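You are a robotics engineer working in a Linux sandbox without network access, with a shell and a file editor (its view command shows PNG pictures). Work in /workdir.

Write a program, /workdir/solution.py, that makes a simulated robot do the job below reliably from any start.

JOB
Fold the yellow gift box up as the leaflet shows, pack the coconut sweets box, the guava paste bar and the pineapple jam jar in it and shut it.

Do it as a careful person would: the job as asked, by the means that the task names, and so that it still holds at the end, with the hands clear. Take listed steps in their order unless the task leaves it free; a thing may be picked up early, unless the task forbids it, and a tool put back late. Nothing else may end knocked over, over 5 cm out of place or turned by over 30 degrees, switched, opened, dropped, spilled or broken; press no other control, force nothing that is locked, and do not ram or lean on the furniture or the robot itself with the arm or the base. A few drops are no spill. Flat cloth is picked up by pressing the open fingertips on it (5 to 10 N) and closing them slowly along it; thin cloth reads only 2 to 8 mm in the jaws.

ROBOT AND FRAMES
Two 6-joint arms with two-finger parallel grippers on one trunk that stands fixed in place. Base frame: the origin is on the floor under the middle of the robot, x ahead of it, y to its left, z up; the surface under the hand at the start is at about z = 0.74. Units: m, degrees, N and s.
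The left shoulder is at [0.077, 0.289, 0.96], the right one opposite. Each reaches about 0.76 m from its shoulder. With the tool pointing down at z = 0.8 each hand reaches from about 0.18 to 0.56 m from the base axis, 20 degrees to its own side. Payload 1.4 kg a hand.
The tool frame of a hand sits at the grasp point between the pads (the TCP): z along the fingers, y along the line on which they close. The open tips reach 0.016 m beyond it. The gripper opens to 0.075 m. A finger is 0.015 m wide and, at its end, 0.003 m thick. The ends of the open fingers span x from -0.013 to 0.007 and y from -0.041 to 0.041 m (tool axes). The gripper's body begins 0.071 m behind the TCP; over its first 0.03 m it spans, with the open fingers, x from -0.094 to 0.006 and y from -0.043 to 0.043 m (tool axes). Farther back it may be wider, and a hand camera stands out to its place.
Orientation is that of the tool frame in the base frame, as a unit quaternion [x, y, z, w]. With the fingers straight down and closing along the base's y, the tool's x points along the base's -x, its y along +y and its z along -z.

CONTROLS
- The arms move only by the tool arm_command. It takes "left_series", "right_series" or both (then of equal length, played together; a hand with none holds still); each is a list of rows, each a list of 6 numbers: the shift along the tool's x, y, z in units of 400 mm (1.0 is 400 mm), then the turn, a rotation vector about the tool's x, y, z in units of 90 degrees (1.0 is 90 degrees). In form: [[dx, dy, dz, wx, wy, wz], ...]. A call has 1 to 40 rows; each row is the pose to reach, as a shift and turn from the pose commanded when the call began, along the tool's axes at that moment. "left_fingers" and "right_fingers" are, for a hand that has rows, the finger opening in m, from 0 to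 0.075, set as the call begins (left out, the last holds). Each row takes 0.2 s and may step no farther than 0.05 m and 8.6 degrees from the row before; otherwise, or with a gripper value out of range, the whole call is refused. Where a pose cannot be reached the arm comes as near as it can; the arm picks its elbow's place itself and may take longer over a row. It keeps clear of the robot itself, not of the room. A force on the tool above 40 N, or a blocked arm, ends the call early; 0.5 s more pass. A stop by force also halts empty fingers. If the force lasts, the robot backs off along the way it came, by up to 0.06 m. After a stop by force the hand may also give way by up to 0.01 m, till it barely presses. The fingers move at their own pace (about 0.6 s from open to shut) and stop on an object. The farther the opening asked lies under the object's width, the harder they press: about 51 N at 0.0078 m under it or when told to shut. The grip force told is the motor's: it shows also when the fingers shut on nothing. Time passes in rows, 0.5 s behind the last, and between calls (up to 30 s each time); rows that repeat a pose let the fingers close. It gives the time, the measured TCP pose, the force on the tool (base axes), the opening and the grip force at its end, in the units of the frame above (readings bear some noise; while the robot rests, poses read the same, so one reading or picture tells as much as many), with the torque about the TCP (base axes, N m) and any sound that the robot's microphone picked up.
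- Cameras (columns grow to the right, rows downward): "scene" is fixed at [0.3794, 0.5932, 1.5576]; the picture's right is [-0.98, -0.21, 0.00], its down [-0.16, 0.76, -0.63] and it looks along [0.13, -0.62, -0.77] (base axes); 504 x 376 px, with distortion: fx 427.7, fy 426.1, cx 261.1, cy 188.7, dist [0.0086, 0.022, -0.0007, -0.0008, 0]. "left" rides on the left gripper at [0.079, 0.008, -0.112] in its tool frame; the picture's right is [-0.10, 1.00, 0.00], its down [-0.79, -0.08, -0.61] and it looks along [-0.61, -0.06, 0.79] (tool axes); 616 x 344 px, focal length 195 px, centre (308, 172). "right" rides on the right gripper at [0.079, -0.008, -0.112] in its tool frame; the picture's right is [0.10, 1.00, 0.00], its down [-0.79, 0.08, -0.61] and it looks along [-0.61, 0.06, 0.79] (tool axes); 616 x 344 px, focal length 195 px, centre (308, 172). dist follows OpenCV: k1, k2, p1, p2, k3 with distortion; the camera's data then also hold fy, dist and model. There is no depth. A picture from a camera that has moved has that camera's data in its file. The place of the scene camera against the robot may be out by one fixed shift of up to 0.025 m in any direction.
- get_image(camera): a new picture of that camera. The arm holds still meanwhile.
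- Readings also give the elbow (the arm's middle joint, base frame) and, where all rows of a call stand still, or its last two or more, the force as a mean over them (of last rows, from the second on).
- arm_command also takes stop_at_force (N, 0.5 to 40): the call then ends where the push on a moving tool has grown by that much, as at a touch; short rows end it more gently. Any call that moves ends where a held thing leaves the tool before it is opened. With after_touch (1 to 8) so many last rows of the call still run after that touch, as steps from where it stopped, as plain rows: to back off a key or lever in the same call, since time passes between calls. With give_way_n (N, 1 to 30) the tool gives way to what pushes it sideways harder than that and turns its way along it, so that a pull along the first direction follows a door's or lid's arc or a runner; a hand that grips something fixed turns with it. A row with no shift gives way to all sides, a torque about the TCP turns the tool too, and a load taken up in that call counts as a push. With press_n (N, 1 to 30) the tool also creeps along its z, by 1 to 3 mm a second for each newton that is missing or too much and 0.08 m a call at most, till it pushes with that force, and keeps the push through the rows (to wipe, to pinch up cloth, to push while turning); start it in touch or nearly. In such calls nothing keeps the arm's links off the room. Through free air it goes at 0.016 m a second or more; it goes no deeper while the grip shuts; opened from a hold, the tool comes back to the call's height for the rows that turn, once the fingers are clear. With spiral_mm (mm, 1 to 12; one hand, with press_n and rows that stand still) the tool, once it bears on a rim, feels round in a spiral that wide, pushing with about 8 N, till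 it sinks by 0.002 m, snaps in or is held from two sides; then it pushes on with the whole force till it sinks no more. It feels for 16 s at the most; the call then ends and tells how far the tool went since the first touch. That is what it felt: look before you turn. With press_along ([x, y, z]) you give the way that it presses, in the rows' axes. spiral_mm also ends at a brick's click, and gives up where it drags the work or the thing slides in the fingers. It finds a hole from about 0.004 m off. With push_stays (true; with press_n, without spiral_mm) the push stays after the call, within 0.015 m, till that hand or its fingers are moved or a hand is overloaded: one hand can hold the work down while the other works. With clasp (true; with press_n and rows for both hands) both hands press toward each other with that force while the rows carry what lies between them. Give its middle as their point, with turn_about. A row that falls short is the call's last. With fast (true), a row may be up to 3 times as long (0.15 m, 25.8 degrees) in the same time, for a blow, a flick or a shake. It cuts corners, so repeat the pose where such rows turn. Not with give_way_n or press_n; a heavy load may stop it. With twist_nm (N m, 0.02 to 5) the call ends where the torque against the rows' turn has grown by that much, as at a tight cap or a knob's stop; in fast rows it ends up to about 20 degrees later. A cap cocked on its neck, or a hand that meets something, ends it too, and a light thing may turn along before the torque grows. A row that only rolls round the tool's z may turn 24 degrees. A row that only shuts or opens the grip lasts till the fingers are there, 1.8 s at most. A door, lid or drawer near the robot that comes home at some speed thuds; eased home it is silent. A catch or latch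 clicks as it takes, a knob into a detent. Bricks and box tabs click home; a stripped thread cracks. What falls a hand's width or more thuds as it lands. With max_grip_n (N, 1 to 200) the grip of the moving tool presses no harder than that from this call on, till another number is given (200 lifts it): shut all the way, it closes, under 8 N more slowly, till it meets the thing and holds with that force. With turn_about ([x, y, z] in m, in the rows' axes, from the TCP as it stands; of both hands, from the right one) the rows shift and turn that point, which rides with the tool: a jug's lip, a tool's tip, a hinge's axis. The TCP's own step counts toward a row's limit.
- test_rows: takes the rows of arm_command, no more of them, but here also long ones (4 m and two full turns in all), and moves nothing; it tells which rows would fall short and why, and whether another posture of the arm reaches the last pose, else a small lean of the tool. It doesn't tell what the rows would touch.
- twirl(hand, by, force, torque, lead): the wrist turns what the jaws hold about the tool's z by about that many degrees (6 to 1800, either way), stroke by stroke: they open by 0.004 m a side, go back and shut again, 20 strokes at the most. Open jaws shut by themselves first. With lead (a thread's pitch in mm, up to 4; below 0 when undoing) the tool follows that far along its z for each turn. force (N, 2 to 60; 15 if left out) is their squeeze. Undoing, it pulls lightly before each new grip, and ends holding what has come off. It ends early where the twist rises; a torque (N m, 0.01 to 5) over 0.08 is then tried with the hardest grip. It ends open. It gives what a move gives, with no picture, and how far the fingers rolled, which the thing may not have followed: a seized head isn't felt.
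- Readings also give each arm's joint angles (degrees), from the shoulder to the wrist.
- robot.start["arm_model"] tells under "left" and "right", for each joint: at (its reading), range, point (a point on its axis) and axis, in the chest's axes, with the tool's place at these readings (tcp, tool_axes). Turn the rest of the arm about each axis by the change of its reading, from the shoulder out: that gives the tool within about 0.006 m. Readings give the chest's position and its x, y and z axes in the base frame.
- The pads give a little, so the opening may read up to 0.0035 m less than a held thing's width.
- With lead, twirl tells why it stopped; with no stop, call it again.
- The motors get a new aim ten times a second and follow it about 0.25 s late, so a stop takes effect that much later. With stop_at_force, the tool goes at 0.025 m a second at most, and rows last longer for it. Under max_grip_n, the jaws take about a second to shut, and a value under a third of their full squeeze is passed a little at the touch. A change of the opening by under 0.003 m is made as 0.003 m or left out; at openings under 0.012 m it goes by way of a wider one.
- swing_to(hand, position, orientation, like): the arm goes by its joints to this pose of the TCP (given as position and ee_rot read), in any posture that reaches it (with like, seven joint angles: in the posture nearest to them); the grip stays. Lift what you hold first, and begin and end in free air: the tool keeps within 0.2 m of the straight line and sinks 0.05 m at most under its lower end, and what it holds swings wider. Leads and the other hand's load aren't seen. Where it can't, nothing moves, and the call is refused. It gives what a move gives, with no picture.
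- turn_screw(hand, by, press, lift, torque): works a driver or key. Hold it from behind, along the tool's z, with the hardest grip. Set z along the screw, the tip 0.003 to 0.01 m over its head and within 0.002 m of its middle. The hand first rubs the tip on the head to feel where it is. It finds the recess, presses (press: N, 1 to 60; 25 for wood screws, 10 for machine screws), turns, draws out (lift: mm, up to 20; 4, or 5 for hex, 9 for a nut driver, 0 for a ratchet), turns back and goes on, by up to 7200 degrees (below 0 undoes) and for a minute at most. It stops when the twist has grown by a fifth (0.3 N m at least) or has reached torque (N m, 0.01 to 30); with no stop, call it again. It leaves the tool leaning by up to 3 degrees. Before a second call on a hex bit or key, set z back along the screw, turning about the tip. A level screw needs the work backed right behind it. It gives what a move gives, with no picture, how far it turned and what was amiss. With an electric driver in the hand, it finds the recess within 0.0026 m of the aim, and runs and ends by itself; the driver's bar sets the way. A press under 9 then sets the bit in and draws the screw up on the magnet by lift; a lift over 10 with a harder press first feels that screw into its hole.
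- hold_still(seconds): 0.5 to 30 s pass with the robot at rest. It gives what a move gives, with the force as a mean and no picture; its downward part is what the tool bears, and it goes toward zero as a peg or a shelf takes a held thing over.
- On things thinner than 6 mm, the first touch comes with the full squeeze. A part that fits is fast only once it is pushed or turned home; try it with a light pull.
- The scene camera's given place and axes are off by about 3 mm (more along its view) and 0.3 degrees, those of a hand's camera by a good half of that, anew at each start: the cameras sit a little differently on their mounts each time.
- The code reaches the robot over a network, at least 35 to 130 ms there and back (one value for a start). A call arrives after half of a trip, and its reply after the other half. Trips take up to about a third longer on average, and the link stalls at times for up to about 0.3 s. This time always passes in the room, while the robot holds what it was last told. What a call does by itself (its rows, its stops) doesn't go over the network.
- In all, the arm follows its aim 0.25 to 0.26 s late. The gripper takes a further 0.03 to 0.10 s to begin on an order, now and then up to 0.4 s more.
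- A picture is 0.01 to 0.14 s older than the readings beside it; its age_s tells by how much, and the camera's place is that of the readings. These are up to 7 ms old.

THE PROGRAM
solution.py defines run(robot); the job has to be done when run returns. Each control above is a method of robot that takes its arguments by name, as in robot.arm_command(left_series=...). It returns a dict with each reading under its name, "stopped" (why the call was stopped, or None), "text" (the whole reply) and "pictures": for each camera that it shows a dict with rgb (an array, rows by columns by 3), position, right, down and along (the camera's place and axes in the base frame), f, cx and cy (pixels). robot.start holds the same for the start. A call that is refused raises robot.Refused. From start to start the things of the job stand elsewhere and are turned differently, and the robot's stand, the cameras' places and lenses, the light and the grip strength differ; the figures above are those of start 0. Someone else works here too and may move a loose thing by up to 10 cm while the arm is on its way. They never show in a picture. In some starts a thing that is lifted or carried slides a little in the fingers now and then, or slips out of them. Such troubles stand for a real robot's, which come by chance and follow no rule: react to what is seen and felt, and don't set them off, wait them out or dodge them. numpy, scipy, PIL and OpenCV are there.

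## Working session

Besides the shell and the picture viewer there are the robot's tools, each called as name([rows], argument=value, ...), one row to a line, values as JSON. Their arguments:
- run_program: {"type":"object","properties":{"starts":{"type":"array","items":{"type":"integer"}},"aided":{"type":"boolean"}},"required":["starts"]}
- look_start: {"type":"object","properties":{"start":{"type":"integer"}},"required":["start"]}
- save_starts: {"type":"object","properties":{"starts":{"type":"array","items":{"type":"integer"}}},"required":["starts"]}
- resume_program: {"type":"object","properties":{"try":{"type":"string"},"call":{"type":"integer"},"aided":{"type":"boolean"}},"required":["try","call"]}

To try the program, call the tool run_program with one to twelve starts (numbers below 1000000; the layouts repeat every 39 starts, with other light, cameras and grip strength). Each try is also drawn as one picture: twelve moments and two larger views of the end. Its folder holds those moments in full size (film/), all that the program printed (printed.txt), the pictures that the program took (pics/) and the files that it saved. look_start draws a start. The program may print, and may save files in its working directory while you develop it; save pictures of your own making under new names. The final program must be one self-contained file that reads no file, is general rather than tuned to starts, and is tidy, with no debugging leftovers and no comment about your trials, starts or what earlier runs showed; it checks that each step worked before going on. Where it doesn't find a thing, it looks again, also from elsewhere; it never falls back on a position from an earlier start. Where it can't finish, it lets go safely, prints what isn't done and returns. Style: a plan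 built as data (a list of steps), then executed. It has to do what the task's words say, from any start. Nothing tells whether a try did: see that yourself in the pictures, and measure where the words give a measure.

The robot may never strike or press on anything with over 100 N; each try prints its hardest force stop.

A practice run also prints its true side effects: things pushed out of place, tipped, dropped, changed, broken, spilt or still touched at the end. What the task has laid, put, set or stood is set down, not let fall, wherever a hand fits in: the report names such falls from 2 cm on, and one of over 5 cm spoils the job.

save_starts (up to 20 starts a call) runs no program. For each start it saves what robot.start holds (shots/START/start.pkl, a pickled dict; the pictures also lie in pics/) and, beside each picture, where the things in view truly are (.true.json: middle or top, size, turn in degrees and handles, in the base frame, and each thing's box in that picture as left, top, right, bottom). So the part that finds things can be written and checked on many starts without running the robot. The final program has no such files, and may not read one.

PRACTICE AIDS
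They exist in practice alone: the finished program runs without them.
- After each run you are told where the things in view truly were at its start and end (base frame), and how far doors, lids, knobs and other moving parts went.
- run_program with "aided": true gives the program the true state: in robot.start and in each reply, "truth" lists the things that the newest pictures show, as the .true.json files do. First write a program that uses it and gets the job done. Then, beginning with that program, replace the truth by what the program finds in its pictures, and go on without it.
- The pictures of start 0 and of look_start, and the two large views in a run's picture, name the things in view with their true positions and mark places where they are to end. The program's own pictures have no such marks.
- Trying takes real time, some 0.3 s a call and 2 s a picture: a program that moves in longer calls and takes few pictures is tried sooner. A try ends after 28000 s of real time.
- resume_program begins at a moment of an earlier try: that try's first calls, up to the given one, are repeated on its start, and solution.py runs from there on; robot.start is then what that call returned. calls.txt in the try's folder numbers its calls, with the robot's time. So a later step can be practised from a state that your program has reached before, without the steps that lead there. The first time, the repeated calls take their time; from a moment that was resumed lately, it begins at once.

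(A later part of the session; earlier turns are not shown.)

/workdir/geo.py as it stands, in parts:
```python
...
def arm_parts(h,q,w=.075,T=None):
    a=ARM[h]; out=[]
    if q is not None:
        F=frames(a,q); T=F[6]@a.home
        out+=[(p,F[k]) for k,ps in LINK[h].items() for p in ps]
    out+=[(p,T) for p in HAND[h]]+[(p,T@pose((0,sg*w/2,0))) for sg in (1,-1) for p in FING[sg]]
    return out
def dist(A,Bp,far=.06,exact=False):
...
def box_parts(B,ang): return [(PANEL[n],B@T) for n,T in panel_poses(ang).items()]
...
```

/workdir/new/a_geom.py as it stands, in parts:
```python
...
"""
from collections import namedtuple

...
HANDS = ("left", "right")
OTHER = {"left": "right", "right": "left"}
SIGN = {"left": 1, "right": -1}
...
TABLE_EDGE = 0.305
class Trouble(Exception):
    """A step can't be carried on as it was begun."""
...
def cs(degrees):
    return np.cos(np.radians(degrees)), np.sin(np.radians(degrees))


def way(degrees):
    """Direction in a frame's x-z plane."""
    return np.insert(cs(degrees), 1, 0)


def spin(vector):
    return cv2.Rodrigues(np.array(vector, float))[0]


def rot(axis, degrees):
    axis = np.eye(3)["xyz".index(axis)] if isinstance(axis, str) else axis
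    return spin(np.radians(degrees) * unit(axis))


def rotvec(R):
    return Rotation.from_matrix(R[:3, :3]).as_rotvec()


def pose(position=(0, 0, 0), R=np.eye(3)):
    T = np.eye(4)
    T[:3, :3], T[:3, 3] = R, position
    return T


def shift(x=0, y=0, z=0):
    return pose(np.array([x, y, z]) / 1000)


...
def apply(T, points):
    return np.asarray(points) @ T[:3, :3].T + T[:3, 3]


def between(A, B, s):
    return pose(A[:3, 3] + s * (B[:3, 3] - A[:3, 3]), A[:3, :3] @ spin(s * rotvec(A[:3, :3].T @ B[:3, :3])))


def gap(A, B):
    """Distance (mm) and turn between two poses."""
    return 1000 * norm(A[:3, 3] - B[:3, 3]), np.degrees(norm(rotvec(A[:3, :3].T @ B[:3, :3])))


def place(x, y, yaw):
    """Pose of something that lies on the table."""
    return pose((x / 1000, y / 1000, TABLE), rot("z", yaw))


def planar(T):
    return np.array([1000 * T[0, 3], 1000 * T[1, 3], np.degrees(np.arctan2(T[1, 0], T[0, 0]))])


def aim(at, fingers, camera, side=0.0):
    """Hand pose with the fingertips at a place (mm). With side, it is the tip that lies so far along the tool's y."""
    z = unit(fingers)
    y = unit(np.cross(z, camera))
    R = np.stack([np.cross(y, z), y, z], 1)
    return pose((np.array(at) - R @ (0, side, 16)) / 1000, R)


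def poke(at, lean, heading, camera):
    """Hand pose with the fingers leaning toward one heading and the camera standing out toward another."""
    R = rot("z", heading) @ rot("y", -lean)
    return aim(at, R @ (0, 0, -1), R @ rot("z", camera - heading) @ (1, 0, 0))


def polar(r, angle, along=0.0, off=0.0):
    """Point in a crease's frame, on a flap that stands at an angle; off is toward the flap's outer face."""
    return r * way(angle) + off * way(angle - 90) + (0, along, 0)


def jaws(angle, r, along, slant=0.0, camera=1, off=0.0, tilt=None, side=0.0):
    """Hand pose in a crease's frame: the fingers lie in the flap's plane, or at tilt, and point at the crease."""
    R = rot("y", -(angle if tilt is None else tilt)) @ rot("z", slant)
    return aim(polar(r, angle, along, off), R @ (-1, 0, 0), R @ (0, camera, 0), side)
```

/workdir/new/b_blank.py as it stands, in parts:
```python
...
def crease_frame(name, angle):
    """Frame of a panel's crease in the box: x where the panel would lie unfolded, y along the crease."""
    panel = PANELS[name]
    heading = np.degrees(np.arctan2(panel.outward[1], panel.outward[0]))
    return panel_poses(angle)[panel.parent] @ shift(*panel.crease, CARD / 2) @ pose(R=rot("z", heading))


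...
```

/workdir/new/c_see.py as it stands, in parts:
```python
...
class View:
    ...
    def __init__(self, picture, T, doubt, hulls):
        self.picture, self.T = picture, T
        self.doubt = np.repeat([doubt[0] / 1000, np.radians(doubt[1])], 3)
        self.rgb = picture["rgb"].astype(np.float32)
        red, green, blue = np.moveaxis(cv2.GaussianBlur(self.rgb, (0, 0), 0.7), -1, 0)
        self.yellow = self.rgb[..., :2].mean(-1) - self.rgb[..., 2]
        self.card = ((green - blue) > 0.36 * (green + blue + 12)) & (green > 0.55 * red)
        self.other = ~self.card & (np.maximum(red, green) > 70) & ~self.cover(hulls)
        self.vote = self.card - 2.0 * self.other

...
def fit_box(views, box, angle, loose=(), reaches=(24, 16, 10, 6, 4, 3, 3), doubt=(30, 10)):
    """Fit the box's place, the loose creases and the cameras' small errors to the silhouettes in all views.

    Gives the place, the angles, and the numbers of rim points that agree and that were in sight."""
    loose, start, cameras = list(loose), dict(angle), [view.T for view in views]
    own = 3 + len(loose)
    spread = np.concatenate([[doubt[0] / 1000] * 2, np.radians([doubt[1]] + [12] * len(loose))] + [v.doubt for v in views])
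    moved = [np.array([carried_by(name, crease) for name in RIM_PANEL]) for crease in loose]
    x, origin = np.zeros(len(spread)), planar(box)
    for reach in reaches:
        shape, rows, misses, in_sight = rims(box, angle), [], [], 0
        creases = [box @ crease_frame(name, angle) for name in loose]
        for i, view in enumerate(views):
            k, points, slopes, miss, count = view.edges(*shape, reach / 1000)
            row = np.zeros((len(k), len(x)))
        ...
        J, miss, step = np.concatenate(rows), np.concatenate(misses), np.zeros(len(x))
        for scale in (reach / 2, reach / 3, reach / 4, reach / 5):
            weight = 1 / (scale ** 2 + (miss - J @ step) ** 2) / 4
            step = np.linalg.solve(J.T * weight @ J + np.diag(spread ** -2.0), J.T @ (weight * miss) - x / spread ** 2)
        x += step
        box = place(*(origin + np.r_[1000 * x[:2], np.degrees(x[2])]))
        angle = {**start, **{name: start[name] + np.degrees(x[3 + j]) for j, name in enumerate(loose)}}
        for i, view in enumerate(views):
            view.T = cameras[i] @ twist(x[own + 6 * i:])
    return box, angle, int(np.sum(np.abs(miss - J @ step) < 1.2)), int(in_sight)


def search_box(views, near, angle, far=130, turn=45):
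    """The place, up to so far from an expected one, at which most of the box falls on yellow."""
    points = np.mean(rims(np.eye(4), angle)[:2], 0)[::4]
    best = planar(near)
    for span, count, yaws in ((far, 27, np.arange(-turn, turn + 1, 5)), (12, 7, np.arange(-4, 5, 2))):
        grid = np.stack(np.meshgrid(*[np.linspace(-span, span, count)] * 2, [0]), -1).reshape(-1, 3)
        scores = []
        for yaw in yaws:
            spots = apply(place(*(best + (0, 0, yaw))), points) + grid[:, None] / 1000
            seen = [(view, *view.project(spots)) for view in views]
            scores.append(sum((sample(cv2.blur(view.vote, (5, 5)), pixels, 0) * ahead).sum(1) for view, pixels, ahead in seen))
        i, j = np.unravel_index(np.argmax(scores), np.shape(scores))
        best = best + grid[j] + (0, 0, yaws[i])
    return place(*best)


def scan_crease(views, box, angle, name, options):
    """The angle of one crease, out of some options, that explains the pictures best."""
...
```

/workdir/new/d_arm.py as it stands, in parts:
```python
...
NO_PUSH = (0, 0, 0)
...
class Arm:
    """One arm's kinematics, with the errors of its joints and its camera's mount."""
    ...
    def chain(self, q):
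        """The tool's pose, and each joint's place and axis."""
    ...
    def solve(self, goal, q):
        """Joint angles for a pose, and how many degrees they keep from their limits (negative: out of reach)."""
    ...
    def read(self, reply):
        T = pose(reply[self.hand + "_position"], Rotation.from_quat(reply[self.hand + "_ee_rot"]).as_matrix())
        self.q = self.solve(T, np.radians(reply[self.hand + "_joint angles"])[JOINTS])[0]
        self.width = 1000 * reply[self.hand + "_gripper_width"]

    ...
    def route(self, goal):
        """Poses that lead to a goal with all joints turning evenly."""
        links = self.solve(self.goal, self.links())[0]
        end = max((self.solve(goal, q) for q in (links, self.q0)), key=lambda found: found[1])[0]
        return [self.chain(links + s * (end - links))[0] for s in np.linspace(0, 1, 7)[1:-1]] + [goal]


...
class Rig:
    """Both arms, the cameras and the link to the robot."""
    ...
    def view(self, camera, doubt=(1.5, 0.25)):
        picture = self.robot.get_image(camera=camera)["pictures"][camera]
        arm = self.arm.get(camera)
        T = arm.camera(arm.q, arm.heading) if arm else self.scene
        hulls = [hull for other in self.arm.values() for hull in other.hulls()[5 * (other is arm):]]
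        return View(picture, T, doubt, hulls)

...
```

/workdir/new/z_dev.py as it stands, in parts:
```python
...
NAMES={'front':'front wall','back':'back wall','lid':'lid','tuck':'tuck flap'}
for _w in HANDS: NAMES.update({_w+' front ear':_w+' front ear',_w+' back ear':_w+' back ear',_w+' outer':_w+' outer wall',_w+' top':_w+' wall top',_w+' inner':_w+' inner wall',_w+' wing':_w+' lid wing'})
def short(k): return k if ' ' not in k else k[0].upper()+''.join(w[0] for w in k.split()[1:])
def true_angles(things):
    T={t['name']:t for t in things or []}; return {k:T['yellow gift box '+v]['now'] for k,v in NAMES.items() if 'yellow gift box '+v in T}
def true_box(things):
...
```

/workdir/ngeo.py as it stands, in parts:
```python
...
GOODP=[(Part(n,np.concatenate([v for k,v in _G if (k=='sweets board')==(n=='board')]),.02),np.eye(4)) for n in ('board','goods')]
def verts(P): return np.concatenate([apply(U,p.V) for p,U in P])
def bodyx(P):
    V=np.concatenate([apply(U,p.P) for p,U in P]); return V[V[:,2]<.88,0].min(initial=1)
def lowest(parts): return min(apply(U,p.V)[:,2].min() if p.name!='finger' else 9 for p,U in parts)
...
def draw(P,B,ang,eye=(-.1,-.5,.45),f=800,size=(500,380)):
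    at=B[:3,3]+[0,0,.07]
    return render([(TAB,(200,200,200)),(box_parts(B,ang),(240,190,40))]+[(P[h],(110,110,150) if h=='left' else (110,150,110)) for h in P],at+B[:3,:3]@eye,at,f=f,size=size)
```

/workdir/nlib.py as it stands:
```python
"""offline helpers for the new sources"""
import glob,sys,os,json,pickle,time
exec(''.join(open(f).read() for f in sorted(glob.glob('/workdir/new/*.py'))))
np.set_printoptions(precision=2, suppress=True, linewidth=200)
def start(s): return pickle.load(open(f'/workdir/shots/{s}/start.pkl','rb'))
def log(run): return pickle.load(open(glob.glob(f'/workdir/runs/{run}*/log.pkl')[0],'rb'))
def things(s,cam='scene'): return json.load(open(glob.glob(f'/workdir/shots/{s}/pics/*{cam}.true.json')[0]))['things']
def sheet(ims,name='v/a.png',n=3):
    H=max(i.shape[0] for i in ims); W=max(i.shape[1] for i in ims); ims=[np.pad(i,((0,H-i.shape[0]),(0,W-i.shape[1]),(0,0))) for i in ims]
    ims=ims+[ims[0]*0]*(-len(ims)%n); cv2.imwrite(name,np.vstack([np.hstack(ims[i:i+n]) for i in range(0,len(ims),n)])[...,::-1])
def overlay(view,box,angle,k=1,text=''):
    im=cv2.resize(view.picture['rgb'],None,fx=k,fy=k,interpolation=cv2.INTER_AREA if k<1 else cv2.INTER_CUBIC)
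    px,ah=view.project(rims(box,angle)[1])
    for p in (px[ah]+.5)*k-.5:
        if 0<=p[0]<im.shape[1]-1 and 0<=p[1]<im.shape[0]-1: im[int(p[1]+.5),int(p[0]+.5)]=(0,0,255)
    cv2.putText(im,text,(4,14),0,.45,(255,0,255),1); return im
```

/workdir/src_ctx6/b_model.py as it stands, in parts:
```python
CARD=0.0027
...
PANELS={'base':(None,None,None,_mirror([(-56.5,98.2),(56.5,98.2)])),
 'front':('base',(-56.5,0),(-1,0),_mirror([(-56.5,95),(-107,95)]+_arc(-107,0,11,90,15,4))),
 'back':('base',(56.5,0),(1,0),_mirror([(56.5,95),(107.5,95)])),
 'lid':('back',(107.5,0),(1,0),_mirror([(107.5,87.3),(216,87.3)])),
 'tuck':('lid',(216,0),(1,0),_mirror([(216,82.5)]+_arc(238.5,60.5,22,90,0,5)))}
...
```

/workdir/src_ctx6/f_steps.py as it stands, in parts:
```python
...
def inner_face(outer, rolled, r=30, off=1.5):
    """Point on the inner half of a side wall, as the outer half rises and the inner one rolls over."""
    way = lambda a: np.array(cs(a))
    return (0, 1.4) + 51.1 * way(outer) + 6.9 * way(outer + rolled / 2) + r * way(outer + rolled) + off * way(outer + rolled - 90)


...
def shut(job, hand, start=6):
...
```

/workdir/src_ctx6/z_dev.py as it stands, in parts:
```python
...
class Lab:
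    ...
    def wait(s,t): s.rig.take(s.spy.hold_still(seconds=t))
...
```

```bash
cd /workdir && python3 - <<'E'
p='/workdir/new/c_see.py'; s=open(p).read()
s=s.replace("self.picture, self.T = picture, T\n","self.picture, self.given, self.T = picture, T, T\n")
s=s.replace("    loose, start, cameras = list(loose), dict(angle), [view.T for view in views]\n    own = 3 + len(loose)\n","    start, own = dict(angle), 3 + len(loose)\n    for view in views:\n        view.T = view.given\n")
s=s.replace("view.T = cameras[i] @ twist","view.T = view.given @ twist")
s=s.replace('''    for span, count, yaws in ((far, 27, np.arange(-turn, turn + 1, 5)), (12, 7, np.arange(-4, 5, 2))):
        grid = np.stack(np.meshgrid(*[np.linspace(-span, span, count)] * 2, [0]), -1).reshape(-1, 3)
''','''    for view in views:
        view.T = view.given
    for shifts, yaws in ((np.arange(-far, far + 1, 10), np.arange(-turn, turn + 1, 5)), (np.arange(-12, 13, 4), np.arange(-4, 5, 2))):
        grid = np.stack(np.meshgrid(shifts, shifts, [0]), -1).reshape(-1, 3)
''').replace("def search_box(views, near, angle, far=130, turn=45):","def search_box(views, near, angle, far, turn):")
open(p,'w').write(s)
E
cat > new/e_job.py <<'E'
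# ------------------------------------------------------------------ moving, looking and holding

CAMERAS = ("left", "right", "scene")
PARK = {"left": poke((330, 340, 930), 15, -20, 160), "right": poke((330, -230, 930), 15, 20, 200)}

# A pinch on a panel: where the jaws sit on it, their opening, the way in (farther out, tilt, off) from far to near,
# the angle at which the panel is then held (None: as it stands), and how hard the hand bears down.
Grip = namedtuple("Grip", "hand panel r along slant camera off opening way_in angle press")
STRAIGHT_IN = ((65, 8, -15), (40, 0, 0))
FRONT = {h: Grip(h, "front", 25, -58 * s, -30 * s, -s, 0, 32, STRAIGHT_IN, 88, 3) for h, s in SIGN.items()}
TURNING = Grip("left", "front", 23, 25, 0, 1, 0, 32, STRAIGHT_IN, None, 0)
SIDE = Grip("left", "left outer", 33, 12, 45, 1, -3.5, 30, ((65, 0, 0), (35, 0, 0)), None, 7)
LID = {h: Grip(h, "lid", 100, 48 * s, 20 * s, s, 0, 66, ((78, 25, -30), (70, 18, 6), (33, 8, 4)), None, 8) for h, s in SIGN.items()}


class Job:
    """What is known of the box, and the means that all steps share."""

    def __init__(self, robot):
        self.rig = Rig(robot)
        self.box = place(450, 100, 0)
        self.angle = dict.fromkeys(PANELS, 0.0)
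        self.loose = set()
        self.grip, self.slack, self.rest = None, np.eye(4), 0.0

    def crease(self, name):
        return self.box @ crease_frame(name, self.angle)

    def move(self, hand, path, opening=None, push=None, **options):
        path = path if isinstance(path, list) else [path]
        self.rig.move({hand: path}, None if opening is None else {hand: opening}, None if push is None else {hand: push}, **options)

    def stay(self, hand, **options):
        self.move(hand, self.rig.arm[hand].goal, **options)

    def travel(self, hand, goal, opening=None):
        self.move(hand, self.rig.arm[hand].route(goal), opening, NO_PUSH, step=40, turn=8, hold=3)

    def park(self, hand):
        if gap(self.rig.arm[hand].goal, PARK[hand])[0] > 1:
            self.travel(hand, PARK[hand])

    def look(self, *changed):
        """Find the box and its loose creases in new pictures. Changed creases may stand at any angle."""
        self.loose.update(changed)
        views = [self.rig.view(camera) for camera in CAMERAS]
        loose = sorted(self.loose - {self.grip and self.grip.panel})
        for far in (0, 130):
            box, angle = search_box(views, self.box, self.angle, far, 45) if far else self.box, dict(self.angle)
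            if changed:
                box = fit_box(views, box, angle, loose)[0]
            for name in changed:
                angle[name] = scan_crease(views, box, angle, name, np.arange(0, 126, 5.0))
            box, angle, agree, in_sight = fit_box(views, box, angle, loose)
            if agree > max(60, 0.6 * in_sight):
                break
        else:
            raise Trouble("the box can't be made out")
        self.box, self.angle = box, angle
        if self.grip:
            self.slack = inv(self.gripping(self.grip)) @ self.rig.arm[self.grip.hand].goal

    def approach(self, hand, hover, opening):
        """Go to a pose that depends on the box and look from there, until the box is where it was expected."""
        for _ in range(3):
            goal = hover()
            self.travel(hand, goal, opening)
            self.look()
            if gap(goal, hover())[0] < 20:
                return
        raise Trouble("the box doesn't stay in its place")

    def gripping(self, grip, box=None, angle=None, out=0, tilt=0, off=0):
        angle = self.angle[grip.panel] if angle is None else angle
        crease = (self.box if box is None else box) @ crease_frame(grip.panel, self.angle)
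        return crease @ jaws(angle, grip.r + out, grip.along, grip.slant, grip.camera, grip.off + off, angle + tilt)

    def holding(self, box=None, angle=None):
        """Pose of the holding hand, for the box at a place and the held panel at an angle."""
        return self.gripping(self.grip, box, angle) @ self.slack

    def shut_on_card(self, hand, force=40):
        self.stay(hand, opening=0, hold=4, max_grip_n=force)
        self.check_card(hand)

    def check_card(self, hand):
        if not 1 < self.rig.arm[hand].width < 14:
            raise Trouble(f"the {hand} hand has no card between its fingers")

    def pinch(self, grip):
        self.approach(grip.hand, lambda: self.gripping(grip, None, None, *grip.way_in[0]), grip.opening)
        self.move(grip.hand, [self.gripping(grip, None, None, *offsets) for offsets in grip.way_in[1:]])
        self.move(grip.hand, self.gripping(grip), step=12)
        self.grip, self.slack, self.rest = grip, np.eye(4), self.angle[grip.panel]
        self.shut_on_card(grip.hand)

    def bend(self, angle, press=1):
        """Turn the held panel about its crease."""
        angles = np.linspace(self.angle[self.grip.panel], angle, 5)[1:]
        self.move(self.grip.hand, [self.holding(angle=a) for a in angles], push=(0, 0, -press))
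        self.angle[self.grip.panel] = angle

    def carry(self, goal):
        """Slide the held box to a place."""
        for _ in range(3):
            if np.all(np.less(gap(self.box, goal), (12, 5))):
                return
            self.move(self.grip.hand, [self.holding(between(self.box, goal, s)) for s in (0.25, 0.5, 0.75, 1)], push=NO_PUSH)
            self.check_card(self.grip.hand)
            self.box = goal
            self.look()
        raise Trouble("the box doesn't follow the hand")

    def release(self):
        """Let the held panel spring back, open the hand and take it off."""
        grip = self.grip
        if grip:
            self.bend(min(self.angle[grip.panel], self.rest + 8) if grip.panel in self.loose else self.angle[grip.panel], 0)
            self.stay(grip.hand, opening=grip.opening - 6, hold=2)
            self.grip = None
            self.move(grip.hand, [self.gripping(grip, None, None, *offsets) for offsets in grip.way_in[::-1]], step=15)

    def hold(self, grip, goal):
        """Hold the box by a grip at a place."""
        if self.grip is not grip:
            self.release()
            self.park(OTHER[grip.hand])
            self.pinch(grip)
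        if grip.angle and grip.panel in self.loose:
            self.bend(grip.angle)
        self.carry(goal)
        self.stay(grip.hand, push=(0, 0, -grip.press))

    def withdraw(self):
        """Let go of whatever is held, back both hands off the work and park them."""
        for hand in sorted(HANDS, key=lambda h: bool(self.grip and self.grip.hand == h)):
            arm = self.rig.arm[hand]
            with suppress(Trouble):
                if self.grip and self.grip.hand == hand:
                    self.release()
                elif gap(arm.goal, PARK[hand])[0] > 1:
                    self.stay(hand, opening=max(arm.width + 12, 25) if arm.width > 1 else 0, push=NO_PUSH, hold=3)
                    self.move(hand, shift(z=35) @ arm.goal @ shift(z=-45), step=15)
            with suppress(Trouble):
                self.park(hand)
        self.grip = None


# ------------------------------------------------------------------ measuring the arms

SURVEY = {"left": ((330, 230, 920, 30, -40, 70), (350, 150, 880, 60, 40, 120), (550, 60, 870, 25, 30, -110),
                   (430, 140, 920, 60, -20, -100), (460, 110, 910, 50, -100, 180), (330, 260, 890, 65, -80, -80)),
          "right": ((380, -20, 890, 65, -30, -170), (360, -70, 900, 60, -40, -50), (480, 100, 920, 25, 50, -30),
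                    (400, 70, 870, 70, 30, 160), (410, -130, 890, 60, 80, -70), (440, 80, 930, 50, 110, 150))}
ERROR_SPREAD = np.r_[np.radians([0.7, 1, 1, 2, 2, 2, 0.7, 0.5]), [0.002] * 3, [0.003] * 3]


def locate_camera(view, blank, far, turn):
    """The pose of a picture's camera against the flat blank, or None."""
    view.given = blank @ inv(search_box([view], blank, {}, far, turn)) @ view.given
    _, _, agree, in_sight = fit_box([view], blank, {}, doubt=(0.01, 0.01))
    return inv(blank) @ view.T if agree > max(60, 0.8 * in_sight) else None


def measure_arms(job):
    """Look at the flat blank from many sides, to learn the errors of the joints and the cameras' places."""
    rig, sights = job.rig, []
    rig.move({hand: rig.arm[hand].route(PARK[hand]) for hand in HANDS}, step=40, turn=8, hold=3)
    job.box = search_box([rig.view(camera) for camera in CAMERAS], job.box, {}, 170, 60)
    for hand, arm in rig.arm.items():
        for station in SURVEY[hand]:
            job.travel(hand, poke(station[:3], *station[3:]), 75)
            seen = locate_camera(rig.view(hand, (20, 4)), job.box, 80, 15)
            if seen is not None:
                sights.append((arm, arm.q, arm.heading, seen))
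        job.park(hand)

    def misses(x):
        rig.arm["left"].errors, rig.arm["right"].errors = x[:14] * ERROR_SPREAD, x[14:28] * ERROR_SPREAD
        blank = place(*(planar(job.box) + x[28:]))
        offsets = [arm.mount @ inv(arm.camera(q, heading)) @ blank @ seen @ inv(arm.mount) for arm, q, heading, seen in sights]
        return np.r_[np.ravel([np.r_[D[:3, 3] / 0.001, rotvec(D) / 0.003] for D in offsets]), x[:28]]

    if min(sum(sight[0] is arm for sight in sights) for arm in rig.arm.values()) < 4:
        raise Trouble("the blank was not seen well enough")
    fit = least_squares(misses, np.zeros(31), loss="soft_l1", f_scale=2)
    if np.std(misses(fit.x)) > 3:
        misses(np.zeros(31))
        raise Trouble("the views of the blank disagree")
    job.box = place(*(planar(job.box) + fit.x[28:]))
    for arm in rig.arm.values():
        arm.goal = arm.pose()
    scene = locate_camera(rig.view("scene", (15, 0.3)), job.box, 40, 5)
    if scene is None:
        raise Trouble("the scene camera doesn't show the blank where the hands saw it")
    rig.scene = job.box @ scene


E
cat > new/f_fold.py <<'E'
# ------------------------------------------------------------------ folding the tray

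LOCKED = {"front ear": 90, "back ear": 90, "outer": 90, "top": 83, "inner": 97}


def edge_grip(job):
    """The grip that suits the blank's turn for lifting its front wall at the table's edge."""
    if planar(job.box)[2] > 3:
        return Grip("left", "front", 20, 45, -20, -1, 0, 40, STRAIGHT_IN, None, 0)
    return Grip("right", "front", 20, 45, 26, 1, 0, 40, STRAIGHT_IN, None, 0)


def drag_to_edge(job):
    """Draw the blank under two fingertips until its front wall stands out over the table's edge."""
    gain = 1.0
    for _ in range(7):
        finger = 1000 * apply(job.box, (-0.0475, -0.045, 0))
        miss = np.array([1000 * TABLE_EDGE + 19 - finger[0], np.clip(planar(job.box)[1], 105, 150) - planar(job.box)[1], 0])
        if abs(miss[0]) < 7 and abs(miss[1]) < 25:
            return
        stroke = miss * min(gain, 130 / norm(miss))

        def at(height, moved=0):
            spot = 1000 * apply(job.box, (0.03, 0, 0)) + moved
            heading = np.degrees(np.arctan2(spot[1] - 300, spot[0] - 60))
            return poke(spot + (0, 0, height), 24, heading, heading + 180)

        job.approach("left", lambda: at(60), 74)
        before = job.box
        job.move("left", at(18), hold=2)
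        job.move("left", at(3), step=6)
        job.stay("left", push=(0, 0, -6))
        job.move("left", [at(3, stroke * s) for s in (0.5, 1)], step=15)
        job.move("left", [at(3, stroke), at(60, stroke)], push=NO_PUSH, hold=3)
        job.box = shift(*(0.7 * stroke)) @ job.box
        job.look()
        gain = np.clip(norm(stroke) / (gap(before, job.box)[0] + 1), 1, 1.7)
    raise Trouble("the blank doesn't follow the fingers")


def raise_front(job):
    """Squeeze the front wall up from its free edge, then pinch it and bend it well past upright."""
    if job.angle["front"] < 35:
        drag_to_edge(job)
        grip = edge_grip(job)
        hand = grip.hand

        def at(r, height, lean, opening):
            return job.crease("front") @ jaws(0, r, grip.along, grip.slant, grip.camera, -height, 90 + lean, -grip.camera * opening / 2)

        job.park(OTHER[hand])
        job.approach(hand, lambda: at(-9, 55, -14, 72), 72)
        job.move(hand, at(-9, 18, -14, 72), hold=3)
        job.move(hand, at(-9, 2, -14, 72), step=6)
        job.stay(hand, push=(0, 0, -12), hold=2)
        job.stay(hand, opening=0, hold=8, max_grip_n=8)
        if not 40 < job.rig.arm[hand].width < 68:
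            raise Trouble("the front wall's edge is not between the fingers")
        for lean in (0, 25, 45):
            job.move(hand, at(-4, 2, lean, job.rig.arm[hand].width), turn=3, hold=0)
        job.stay(hand, opening=60, hold=2)
        job.move(hand, at(-4, 2, 45, 60), push=NO_PUSH, hold=0)
        job.loose.add("front")
        job.angle["front"] = 65
        job.move(hand, [at(-4, 15, 10, 60), job.gripping(grip)])
        job.grip, job.slack = grip, np.eye(4)
        job.shut_on_card(hand, 30)
    else:
        job.pinch(edge_grip(job))
    job.bend(100, 2)
    job.rig.wait(8)
    job.rest = 52
    job.bend(72)
    job.look()
    job.carry(place(405, 165, -12))
    job.release()
    job.look("front")


def raise_back(job):
    """Pin the base with one hand, and push the back wall well past upright with the other."""
    def finger(at, lean=55):
        return job.crease("back") @ poke(at, lean, 180, -90)

    def pin(height):
        return job.box @ poke((-20, 0, height), 40, 0, -90)

    flat = job.angle["back"] < 25
    job.approach("right", lambda: finger((230, 0, 70)), 0)
    if flat:
        job.move("left", shift(z=42) @ job.holding(angle=job.rest - 22))
        job.move("right", finger((220, 0, 14)), hold=2)
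        job.move("right", finger((190, 0, 6)), step=12)
        job.move("left", job.holding(angle=job.rest - 4), step=10)
        job.angle["front"] = job.rest - 4
    job.release()
    job.move("left", pin(85), opening=0)
    job.move("left", pin(25), hold=2)
    job.move("left", pin(3), step=8)
    job.stay("left", push=(0, 0, -12))
    if flat:
        lifting = [finger(polar(200, a) + (-16, 0, -19)) for a in (15, 30)] + [finger(polar(175, 45)), finger(polar(173, 60))]
        job.move("right", lifting + [finger(polar(171, a), 65) for a in (75, 90, 100)], step=20, hold=2)
        job.move("right", [finger(polar(173, a), 65) for a in (85, 70, 55)] + [finger(polar(190, 40), 65)], step=20, hold=0)
    job.move("right", [finger(polar(170, 22), 72), finger(polar(68, 38, 0, 10), 70)], step=20)
    for a in (60, 80, 100, 120, 138):
        push = job.crease("back")[:3, :3] @ way(a + 90) * min(2.3, a / 45)
        job.move("right", finger(polar(68, a, 0, 3), np.clip(190 - a, 56, 70)), push=push, step=8, hold=0)
    job.rig.wait(15)
    job.move("right", [finger(polar(68, a, 0, 8), 60) for a in (120, 100, 70)], push=NO_PUSH)
    job.move("right", [finger((70, 0, 70), 60), finger((130, 0, 130), 45)])
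    job.stay("left", push=NO_PUSH)
    job.move("left", [pin(3) @ shift(z=-65), job.box @ poke((-120, 0, 75), 33, 0, -90)], step=15)
    job.angle["back"] = 78
    job.loose.add("lid")
    job.look("back")


def fold_flap(job, name):
    """Sweep an ear or a wing round with the fingertips, so far that it springs back to square."""
    side, kind = name.split(" ", 1)
    s = SIGN[side]
    u, r, force, first, last = {"front ear": (-78.5, 36, 0, (44, 95, 100), (42, 105, 100)),
                                "back ear": (78.5, 36, 0, (53, 78, 135), (52, 55, 105)),
                                "wing": (169.5, 30, 3.4, (60, 85, 100), (62, 55, 70))}[kind]

    def at(angle, r=r, off=4, up=0):
        point = 1000 * apply(crease_frame(name, job.angle), polar(r, angle, -s * u, off) / 1000) + (0, 0, up)
        lean, heading, camera = (np.interp(angle, (30, 130), pair) for pair in zip(first, last))
        return job.box @ poke(point, lean, -s * heading, s * camera)

    job.approach(side, lambda: at(0, 88, 15, 30 if force else 70), 0)
    job.move(side, at(0, 75, 28, 10), hold=0)
    job.move(side, [at(0, r + 4, 28), at(0, r + 2, 10)], step=12)
    for angles in np.array_split(np.linspace(10, 158, 12), 3):
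        push = job.crease(name)[:3, :3] @ way(angles[-1] + 90) * force * (0.45 + angles[-1] / 280)
        job.move(side, [at(a) for a in angles], step=12, push=push, hold=0)
    job.rig.wait(5)
    job.move(side, [at(a) for a in (138, 118, 98, 78)] + [at(78, off=25), at(78, off=55, up=30 if force else 50)], step=15, push=NO_PUSH)
    job.angle[name] = 88
    job.look(name)


def at_side(job, side, point, lean, opening=0):
    """Hand pose at a side wall: the inner fingertip at a point (outward of the crease, and up), leaning outward."""
    s = SIGN[side]
    R = rot("x", -s * lean) @ rot("y", -24)
    return job.box @ aim((-15, s * (98.2 + point[0]), point[1]), R @ (0, 0, -1), R @ (-1, 0, 0), -s * opening / 2)


def on_inner_wall(outer, rolled, r, off=1.5):
    """Point on the inner half of a side wall, as the outer half rises and the inner one rolls over."""
    turns = np.array([cs(outer), cs(outer + rolled / 2), cs(outer + rolled), cs(outer + rolled - 90)])
    return (0, CARD / 2) + np.array([51.1, 6.9, r, off]) @ turns


def raise_side(job, side):
    """Tilt the box so that the fingertips get under a side wall, and push that wall upright."""
    s, holder = SIGN[side], OTHER[side]
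    far_edge = job.box @ shift(y=-200 * s)
    tilted = shift(z=6) @ far_edge @ pose(R=rot("x", 7 * s)) @ inv(far_edge) @ job.box
    job.approach(side, lambda: at_side(job, side, (135, 70), 45), 0)
    job.move(holder, job.holding(tilted, job.rest - 10 if "front" in job.loose else None), push=NO_PUSH)
    job.move(side, at_side(job, side, (125, 12), 45), hold=2)
    job.move(side, at_side(job, side, (92, 6), 45), step=12)
    job.move(holder, job.holding(), step=10, push=(0, 0, -3))
    points = [108 * np.array(cs(a)) - (15, 18) for a in (20, 35)] + [on_inner_wall(a, 12, 26, 3.5) for a in (45, 60, 75, 90)]
    job.move(side, [at_side(job, side, point, 45) for point in points], step=15)
    job.move(side, [at_side(job, side, on_inner_wall(a, 5, 26, off), 45) for a, off in ((70, 4), (50, 6), (40, 25))], step=20)
    job.angle[side + " outer"] = 45
    job.look(side + " outer")


def square_back(job, side):
    """Nudge the back wall upright by the lid's wing, so that its ear lies low enough for the side wall to roll over."""
    s = SIGN[side]

    def at(u, v=108):
        return job.box @ poke((u, s * v, 110), 50, -s * 80, s * 130)

    job.move(side, [at(40, 205), at(105, 170), at(105)], opening=0)
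    job.move(side, at(45), step=12)
    job.move(side, [at(85), at(90, 190), at(20, 215)], step=15)
    job.angle["back"] = 86


def roll_side(job, side):
    """Roll the inner half of a side wall over the ears, shutting the hand like a book, until its tabs click home."""
    s, clicks = SIGN[side], job.rig.clicks
    if "back" in job.loose:
        square_back(job, side)
    outer = job.angle[side + " outer"]
    job.approach(side, lambda: at_side(job, side, on_inner_wall(outer, 0, 45, 30), 45), 0)
    job.move(side, [at_side(job, side, on_inner_wall(a, 8, 25, off), 45) for a, off in ((outer, 10), (max(outer, 60), 3.5))], step=15)
    for outer, rolled, opening, force in ((75, 10, 12, 1.5), (90, 15, 24, 2), (90, 40, 36, 2.5), (90, 65, 46, 3)):
        across, down = force * np.array(cs(outer + rolled - 90))
        job.move(side, at_side(job, side, on_inner_wall(outer, rolled, 24, 2), 45, opening), opening,
                 job.box[:3, :3] @ (0, -s * across, -down), step=12, hold=0)
    for rolled, r, low, force in ((90, 24, 22, 4), (110, 25, 20, 5), (125, 27, 17, 6), (140, 29, 15, 6), (155, 32, 14, 7)):
        tip = on_inner_wall(90, rolled, r)
        span = np.array([2.5, low]) - tip
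        lean = min(45, np.degrees(np.arctan2(-span[1], span[0])))
        job.move(side, at_side(job, side, tip, lean, norm(span)), norm(span), (0, 0, -force), step=8, max_grip_n=25)
    job.move(side, at_side(job, side, (-3.5, 16), 0), push=(0, 0, -8))
    job.stay(side, opening=0, hold=5, max_grip_n=40)
    job.stay(side, push=NO_PUSH)
    job.stay(side, opening=28, hold=2)
    job.move(side, at_side(job, side, (-3.5, 85), 0), step=15)
    parts = {f"{side} {part}": angle for part, angle in LOCKED.items()}
    job.angle.update(parts)
    if job.rig.clicks == clicks:
        job.look(side + " outer", side + " inner")
        raise Trouble("the tabs did not click")
    job.angle.update(front=89, back=89)
    job.loose -= {"front", "back", *parts}
    job.look()


E
cat > new/g_pack.py <<'E'
# ------------------------------------------------------------------ packing

Good = namedtuple("Good", "name size depth force at")
COCONUT = Good("coconut sweets box", (72, 42, 30), 13, 5, (8, 51))
GUAVA = Good("guava paste bar", (72, 36, 24), 13, 5, (8, -51))
JAR = Good("pineapple jam jar", (43, 43, 39), 18, 10, (12, -1.5))


def pack(job, good):
    arm = job.rig.arm["right"]

    def held(thing, tilt=0):
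        return thing @ shift(z=good.size[2] - good.depth) @ pose(R=rot("x", tilt)) @ poke((1, 0, 0), 32, 0, 180)

    thing = job.find(good)
    options = [held(thing @ pose(R=rot("z", turn)), tilt * np.sign(thing[0, 1]) * cs(turn)[0]) for tilt in range(0, 25, 4) for turn in (180, 0)]
    grasp = next(T for T in options if min(arm.solve(shift(z=z) @ T, arm.q0)[1] for z in (0, 90)) > 6)
    job.travel("right", shift(z=90) @ grasp, 72)
    job.move("right", shift(z=45) @ grasp)
    job.move("right", grasp, step=12)
    job.stay("right", opening=0, hold=8, max_grip_n=good.force)
    down = held(job.box @ shift(*good.at, CARD))
    back = job.box[:3, :3] @ (-30, 0, 0)
    job.move("right", [shift(z=90) @ grasp, shift(*(back + (0, 0, 100))) @ down, shift(z=60) @ down], hold=2)
    job.move("right", down, step=10, hold=2)
    job.stay("right", opening=good.size[1] + 6, hold=2)
    job.move("right", [shift(z=30) @ down, shift(*(back + (0, 0, 80))) @ down], step=15)
    job.look()


E
cat > new/h_shut.py <<'E'
# ------------------------------------------------------------------ shutting

def fold_tuck(job):
    """Pinch the tuck flap and roll it toward the front."""
    def at(angle, tilt=0, r=34):
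        return job.crease("tuck") @ jaws(angle, r, -28, -28, -1, 0, angle + tilt)

    job.approach("right", lambda: at(job.angle["tuck"] + 5, 20, 72), 34)
    start, back = job.angle["tuck"] + 5, job.box[:3, 0]
    job.move("right", at(start, 10), step=12)
    job.shut_on_card("right")
    job.angle["lid"] = 3
    job.move("right", [at(a) for a in np.linspace(start, 88, 6)[1:3]], push=back * 1.8)
    job.move("right", [at(a) for a in np.linspace(start, 88, 6)[3:]], push=back * 2.2, hold=2)
    job.rig.wait(15)
    job.move("right", [at(70), at(55)], push=NO_PUSH)
    job.stay("right", opening=26, hold=2)
    job.move("right", at(55, r=75), step=15)
    job.angle["tuck"] = 52
    job.look("tuck")


def on_lid(lid, r):
    """Point on the lid's outer face, in the box."""
    return np.array([57.5, 10, 53.4]) + r * way(90 + lid) + CARD / 2 * way(lid)


def on_tuck(lid, tuck, off=0):
    return on_lid(lid, 108.5) - CARD / 2 * way(lid) + 29 * way(90 + lid + tuck) + (CARD / 2 + off) * way(lid + tuck)


def straddle(job, near, far, lean=None, opening=None):
    """Hand pose and opening with one fingertip at a point and the other at, or toward, a point farther back."""
    span = far - near
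    lean = np.degrees(np.arctan2(span[2], span[0])) if lean is None else lean
    opening = opening or norm(span)
    fingers = rot(way(lean), -np.interp(lean, (-24, 30), (22, 0))) @ way(lean - 90)
    return job.box @ aim(near, fingers, (0, 1, 0), -opening / 2), opening


def moment(angle, rest):
    """What a crease takes to be bent to an angle (N mm)."""
    return min((3.7 if rest > 20 else 8) * (angle - rest) + 20, 130 + 0.5 * angle)


def shut_lid(job):
    """Squeeze the tuck flap against the lid, swing both down till the flap is inside the front wall, and press home."""
    def wide(lid, tuck, lean=-24, off=0):
        return straddle(job, on_tuck(lid, tuck, off), on_lid(lid, 82.5), lean, 44)[0]

    job.approach("left", lambda: wide(job.angle["lid"], job.angle["tuck"], -5, 40), 44)
    start, rest, turn = job.angle["lid"], job.angle["tuck"], job.box[:3, :3]
    job.move("left", wide(start, rest, off=12))
    for lid, tuck in ((start, rest), (start + 3, max(rest, 70)), (start + 5, 88), (start + 5, 103)):
        lever = 29 * way(90 + lid + tuck)
        levers = np.array([lever, lever + 108.5 * way(90 + lid)])
        u, z = np.linalg.solve(np.c_[-levers[:, 2], levers[:, 0]], [moment(tuck, rest), moment(lid, start)])
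        job.move("left", wide(lid, tuck), push=turn @ (u, 0, z), step=8)
    for lid, tuck, along in ((14, 112, 7), (14, 126, 8), (14, 140, 8), (30, 140, 4.5), (45, 140, 3), (60, 140, 2), (72, 140, 1.5)):
        swing = (lid > 14) * moment(lid, start) / 130
        lid = max(lid, start + 8)
        job.move("left", *straddle(job, on_tuck(lid, tuck), on_lid(lid, 82.5)),
                 turn @ (-along * way(90 + lid) - swing * way(lid)), step=8, max_grip_n=30)
    for u, z, lid, force in ((-40, 58, 75, 2), (-50, 60, 75, 2.2), (-62, 63, 76, 2.4), (-75, 66, 77, 2.6), (-79, 62, 84, 3.5),
                             (-80, 56, 91, 5), (-80, 56, 91, 9)):
        job.move("left", *straddle(job, np.array([u, 10, z]), on_lid(lid, 82.5)), (0, 0, -force), step=6)
    job.rig.wait(5)
    job.move("left", shift(z=70) @ job.rig.arm["left"].goal, push=NO_PUSH)
    job.angle.update(lid=89, tuck=90)
    job.park("left")
    job.look("lid")


E
cat > new/i_plan.py <<'E'
# ------------------------------------------------------------------ the plan

ATTEMPTS = 3

# A step's action runs with the box at a place; grip brings it there and, if held is set, holds it meanwhile.
# The step is done once its creases stand at least at the given angles.
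Step = namedtuple("Step", "text action arguments grip place held creases", defaults=((), None, None, True, {}))
HELD_LEFT = dict(grip=FRONT["left"], place=place(435, 212, 5))
HELD_RIGHT = dict(grip=FRONT["right"], place=place(450, 155, 5))
PACKING = dict(place=place(420, 45, 22), held=False)

PLAN = [
    Step("measure the arms", measure_arms),
    Step("raise the front wall", raise_front, creases={"front": 40}),
    Step("raise the back wall", raise_back, (), TURNING, place(378, 255, -90), creases={"back": 65}),
    Step("turn the box toward the robot", Job.release, (), TURNING, place(440, 190, -12)),
    *[Step(f"fold the {ear} in", fold_flap, (ear,), **hold, creases={ear: 70})
      for side, hold in (("right", HELD_LEFT), ("left", HELD_RIGHT)) for ear in (side + " back ear", side + " front ear")],
    Step("raise the left wall", raise_side, ("left",), **HELD_RIGHT, creases={"left outer": 25}),
    Step("lock the left wall", roll_side, ("left",), **HELD_RIGHT),
    Step("raise the right wall", raise_side, ("right",), **HELD_LEFT, creases={"right outer": 25}),
    Step("lock the right wall", roll_side, ("right",), **HELD_LEFT),
    Step("pack the coconut sweets box", pack, (COCONUT,), FRONT["left"], **PACKING),
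    Step("pack the guava paste bar", pack, (GUAVA,), SIDE, **PACKING),
    Step("pack the pineapple jam jar", pack, (JAR,), SIDE, **PACKING),
    Step("fold the right wing in", fold_flap, ("right wing",), LID["left"], place(400, 30, 0), creases={"right wing": 65}),
    Step("fold the left wing in", fold_flap, ("left wing",), LID["right"], place(400, 30, 0), creases={"left wing": 65}),
    Step("fold the tuck flap", fold_tuck, (), SIDE, place(430, 120, -10), creases={"tuck": 38}),
    Step("shut the lid", shut_lid, (), SIDE, place(415, 125, 45), False, {"lid": 84}),
]


def prepare(job, step):
    if step.grip and (step.held or np.any(np.greater(gap(job.box, step.place), (25, 8)))):
        job.hold(step.grip, step.place)
    if not step.held:
        job.release()
        for hand in HANDS:
            job.park(hand)


def attempt(job, step):
    """Try a step once, and tell whether it is done."""
    try:
        prepare(job, step)
        step.action(job, *step.arguments)
        for name, least in step.creases.items():
            if job.angle[name] < least:
                raise Trouble(f"the {name} crease stands at only {job.angle[name]:.0f} degrees")
    except Trouble as trouble:
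        print(f"{step.text}: {trouble}")
        job.withdraw()
        return False
    return True


def run(robot):
    job = Job(robot)
    for k, step in enumerate(PLAN):
        if not any(attempt(job, step) for _ in range(ATTEMPTS)):
            print("Not done:", "; ".join(step.text for step in PLAN[k:]))
            return
    job.withdraw()
    print("The box is folded, packed and shut.")
E
sed -i 's/^from collections import namedtuple$/from collections import namedtuple\nfrom contextlib import suppress/' new/a_geom.py
cat >> new/z_dev.py <<'E'
import sys
np.set_printoptions(precision=2, suppress=True, linewidth=200)
class Spy:
    def __init__(s,robot): s.robot=robot; s.start=robot.start; s.Refused=robot.Refused; s.log=[]; s.n=0; s.truth=robot.start.get('truth'); s.job=None; s.marks={}; s.step=''; s.t=0
    def __getattr__(s,name):
        def call(**kw):
            r=getattr(s.robot,name)(**kw); s.n+=1; s.truth=r.get('truth',s.truth); s.t=r.get('t',s.t)
            f=sys._getframe(1); where=[]
            while f: where+=[(f.f_code.co_name,f.f_lineno)]; f=f.f_back
            where=[w for w in where if w[0] not in('call','follow','move','stay','<listcomp>','<genexpr>','view','wait')]; where=where[:[w[0] for w in where].index('attempt')] if 'attempt' in [w[0] for w in where] else where[:1]
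            J=s.job; e=dict(n=s.n,name=name,step=s.step,where=where,r=dict(r),kw={k:v for k,v in kw.items() if not k.endswith('series')})
            if 'pictures' in r: e['r']['pictures']={c:dict(p,rgb=cv2.imencode('.png',p['rgb'])[1]) for c,p in r['pictures'].items()}
            if J: e.update(box=J.box,angle=dict(J.angle),loose=set(J.loose),grip=J.grip and tuple(J.grip),scene=J.rig.scene,arm={h:dict(goal=a.goal,errors=a.errors.copy(),heading=a.heading,q=a.q,push=a.push,width=a.width,mount=a.mount) for h,a in J.rig.arm.items()})
            s.log.append(e)
            if r.get('stopped') or 'out of reach' in r['text']: print('  !',s.n,(r['stopped'] or 'reach')[:50],where[-1:])
            return r
        return call
    def save(s): pickle.dump(s.log,open('log.pkl','wb')); pickle.dump(s.marks,open('marks.pkl','wb'))
def angles_text(A,names=None): return ' '.join('%s%.0f'%(short(k),v) for k,v in A.items() if (abs(v)>1.5 if names is None else k in names))
GRIPS=lambda: [*FRONT.values(),TURNING,SIDE,*LID.values()]
class Dev(Job):
    def look(s,*changed):
        spy=s.rig.robot
        if type(spy.robot).__name__=='Mock': s.loose.update(changed); return
        Job.look(s,*changed); B=true_box(spy.truth); A=true_angles(spy.truth)
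        if B is not None:
            d=planar(s.box)-planar(B); bad={k:s.angle[k]-v for k,v in A.items() if abs(s.angle[k]-v)>(5 if k in('front','back','lid','tuck') else 12)}
            if norm(d[:2])>4.5 or abs(d[2])>2 or bad: print('  look',spy.n,d.round(),angles_text(bad))
    def find(s,good):
        spy=s.rig.robot
        if type(spy.robot).__name__=='Mock': return spy.good(good.name)
        for c in ('scene','right'):
            if not any(t['name']==good.name for t in spy.truth): s.rig.view(c)
        t=[t for t in spy.truth if t['name']==good.name][0]
        return pose((*t['centre'][:2],.75),rot('z',t['yaw']))
def freeze(J): return pickle.dumps(dict(job={k:(tuple(v) if k=='grip' and v else v) for k,v in J.__dict__.items() if k!='rig'},rig={k:v for k,v in J.rig.__dict__.items() if k not in('robot','reply','arm')},arm={h:dict(a.__dict__) for h,a in J.rig.arm.items()}))
def thaw(spy,blob):
    S=pickle.loads(blob); J=Dev.__new__(Dev); J.__dict__.update(S['job']); J.rig=rig=Rig.__new__(Rig); rig.__dict__.update(S['rig'],robot=spy,reply=spy.start,arm={})
    if J.grip: J.grip=next((g for g in GRIPS() if tuple(g)[:2]+tuple(g)[3:6]==J.grip[:2]+J.grip[3:6]),None) or Grip(*J.grip)
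    for h,d in S['arm'].items(): rig.arm[h]=Arm.__new__(Arm); rig.arm[h].__dict__.update(d)
    return J
def dev_run(robot,last=99,run=None,first=0,attempts=ATTEMPTS):
    spy=Spy(robot)
    if run: spy.n,blob=pickle.load(open(f'/workdir/runs/{run}/marks.pkl','rb'))[first]; J=thaw(spy,blob)
    else: J=Dev(spy)
    spy.job=J
    try:
        for k,step in list(enumerate(PLAN))[first:last+1]:
            spy.step=k; spy.marks[k]=(spy.n,freeze(J)); before=true_angles(spy.truth)
            for _ in range(attempts):
                ok=attempt(J,step); B=true_box(spy.truth); A=true_angles(spy.truth)
                print(k,'ok' if ok else 'FAIL','n%d t%d'%(spy.n,spy.t),'' if B is None else '(%d,%d,%d)'%tuple(planar(B)),angles_text(A,[n for n in A if abs(A[n]-before.get(n,A[n]))>2 or n in step.creases]))
                if ok: break
            else: return
            spy.marks[k+1]=(spy.n,freeze(J))
        if last==99: J.withdraw()
    finally: spy.save()
E
cat > ndry.py <<'E'
"""dry run of the plan against a kinematic mock: python3 ndry.py [yaw] [first] [last]"""
from ngeo import *
class Mock:
    class Refused(Exception): pass
    def __init__(s,k=7):
        s.k=k; s.start=st=start(k); s.arm={h:Arm(st,h) for h in HANDS}; s.r={k:v for k,v in st.items() if k!='pictures'}; s.cmd={h:a.chain(a.q)[0] for h,a in s.arm.items()}; s.bad={}; s.states=[]; s.rows=0
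    def good(s,name):
        t=[t for t in things(s.k)+things(s.k,'right') if t['name']==name][0]; return pose((*t['centre'][:2],.75),rot('z',t['yaw']))
    def flag(s,what,v,extra=''):
        f=sys._getframe(2); w=[]
        while f.f_code.co_name not in('attempt','<module>'): w.append('%s:%d'%(f.f_code.co_name,f.f_lineno)); f=f.f_back
        w=[x for x in w if x.split(':')[0] not in('call','follow','move','stay','prepare')]
        if v<s.bad.get(what,(1e9,))[0]: s.bad[what]=(round(v),extra,'<'.join(w[-3:]),len(s.states))
    def arm_command(s,**kw):
        hs=[h for h in HANDS if h+'_series' in kw]; n=len(kw[hs[0]+'_series']); s.rows+=n; J=s.job
        for h in hs:
            if h+'_fingers' in kw: s.r[h+'_gripper_width']=kw[h+'_fingers'] or (.055 if kw.get('max_grip_n')==8 else .0025 if 'max_grip_n' in kw else 0)
        for i in range(n):
            for h in hs:
                a=s.arm[h]; row=np.array(kw[h+'_series'][i]); T=s.cmd[h]@pose(row[:3]*.4,spin(row[3:]*np.pi/2)); a.q,m=a.solve(T,a.q)
                if m<4: s.flag('reach '+h,m,np.degrees(a.q).round())
            if i==n-1 or i%3==2:
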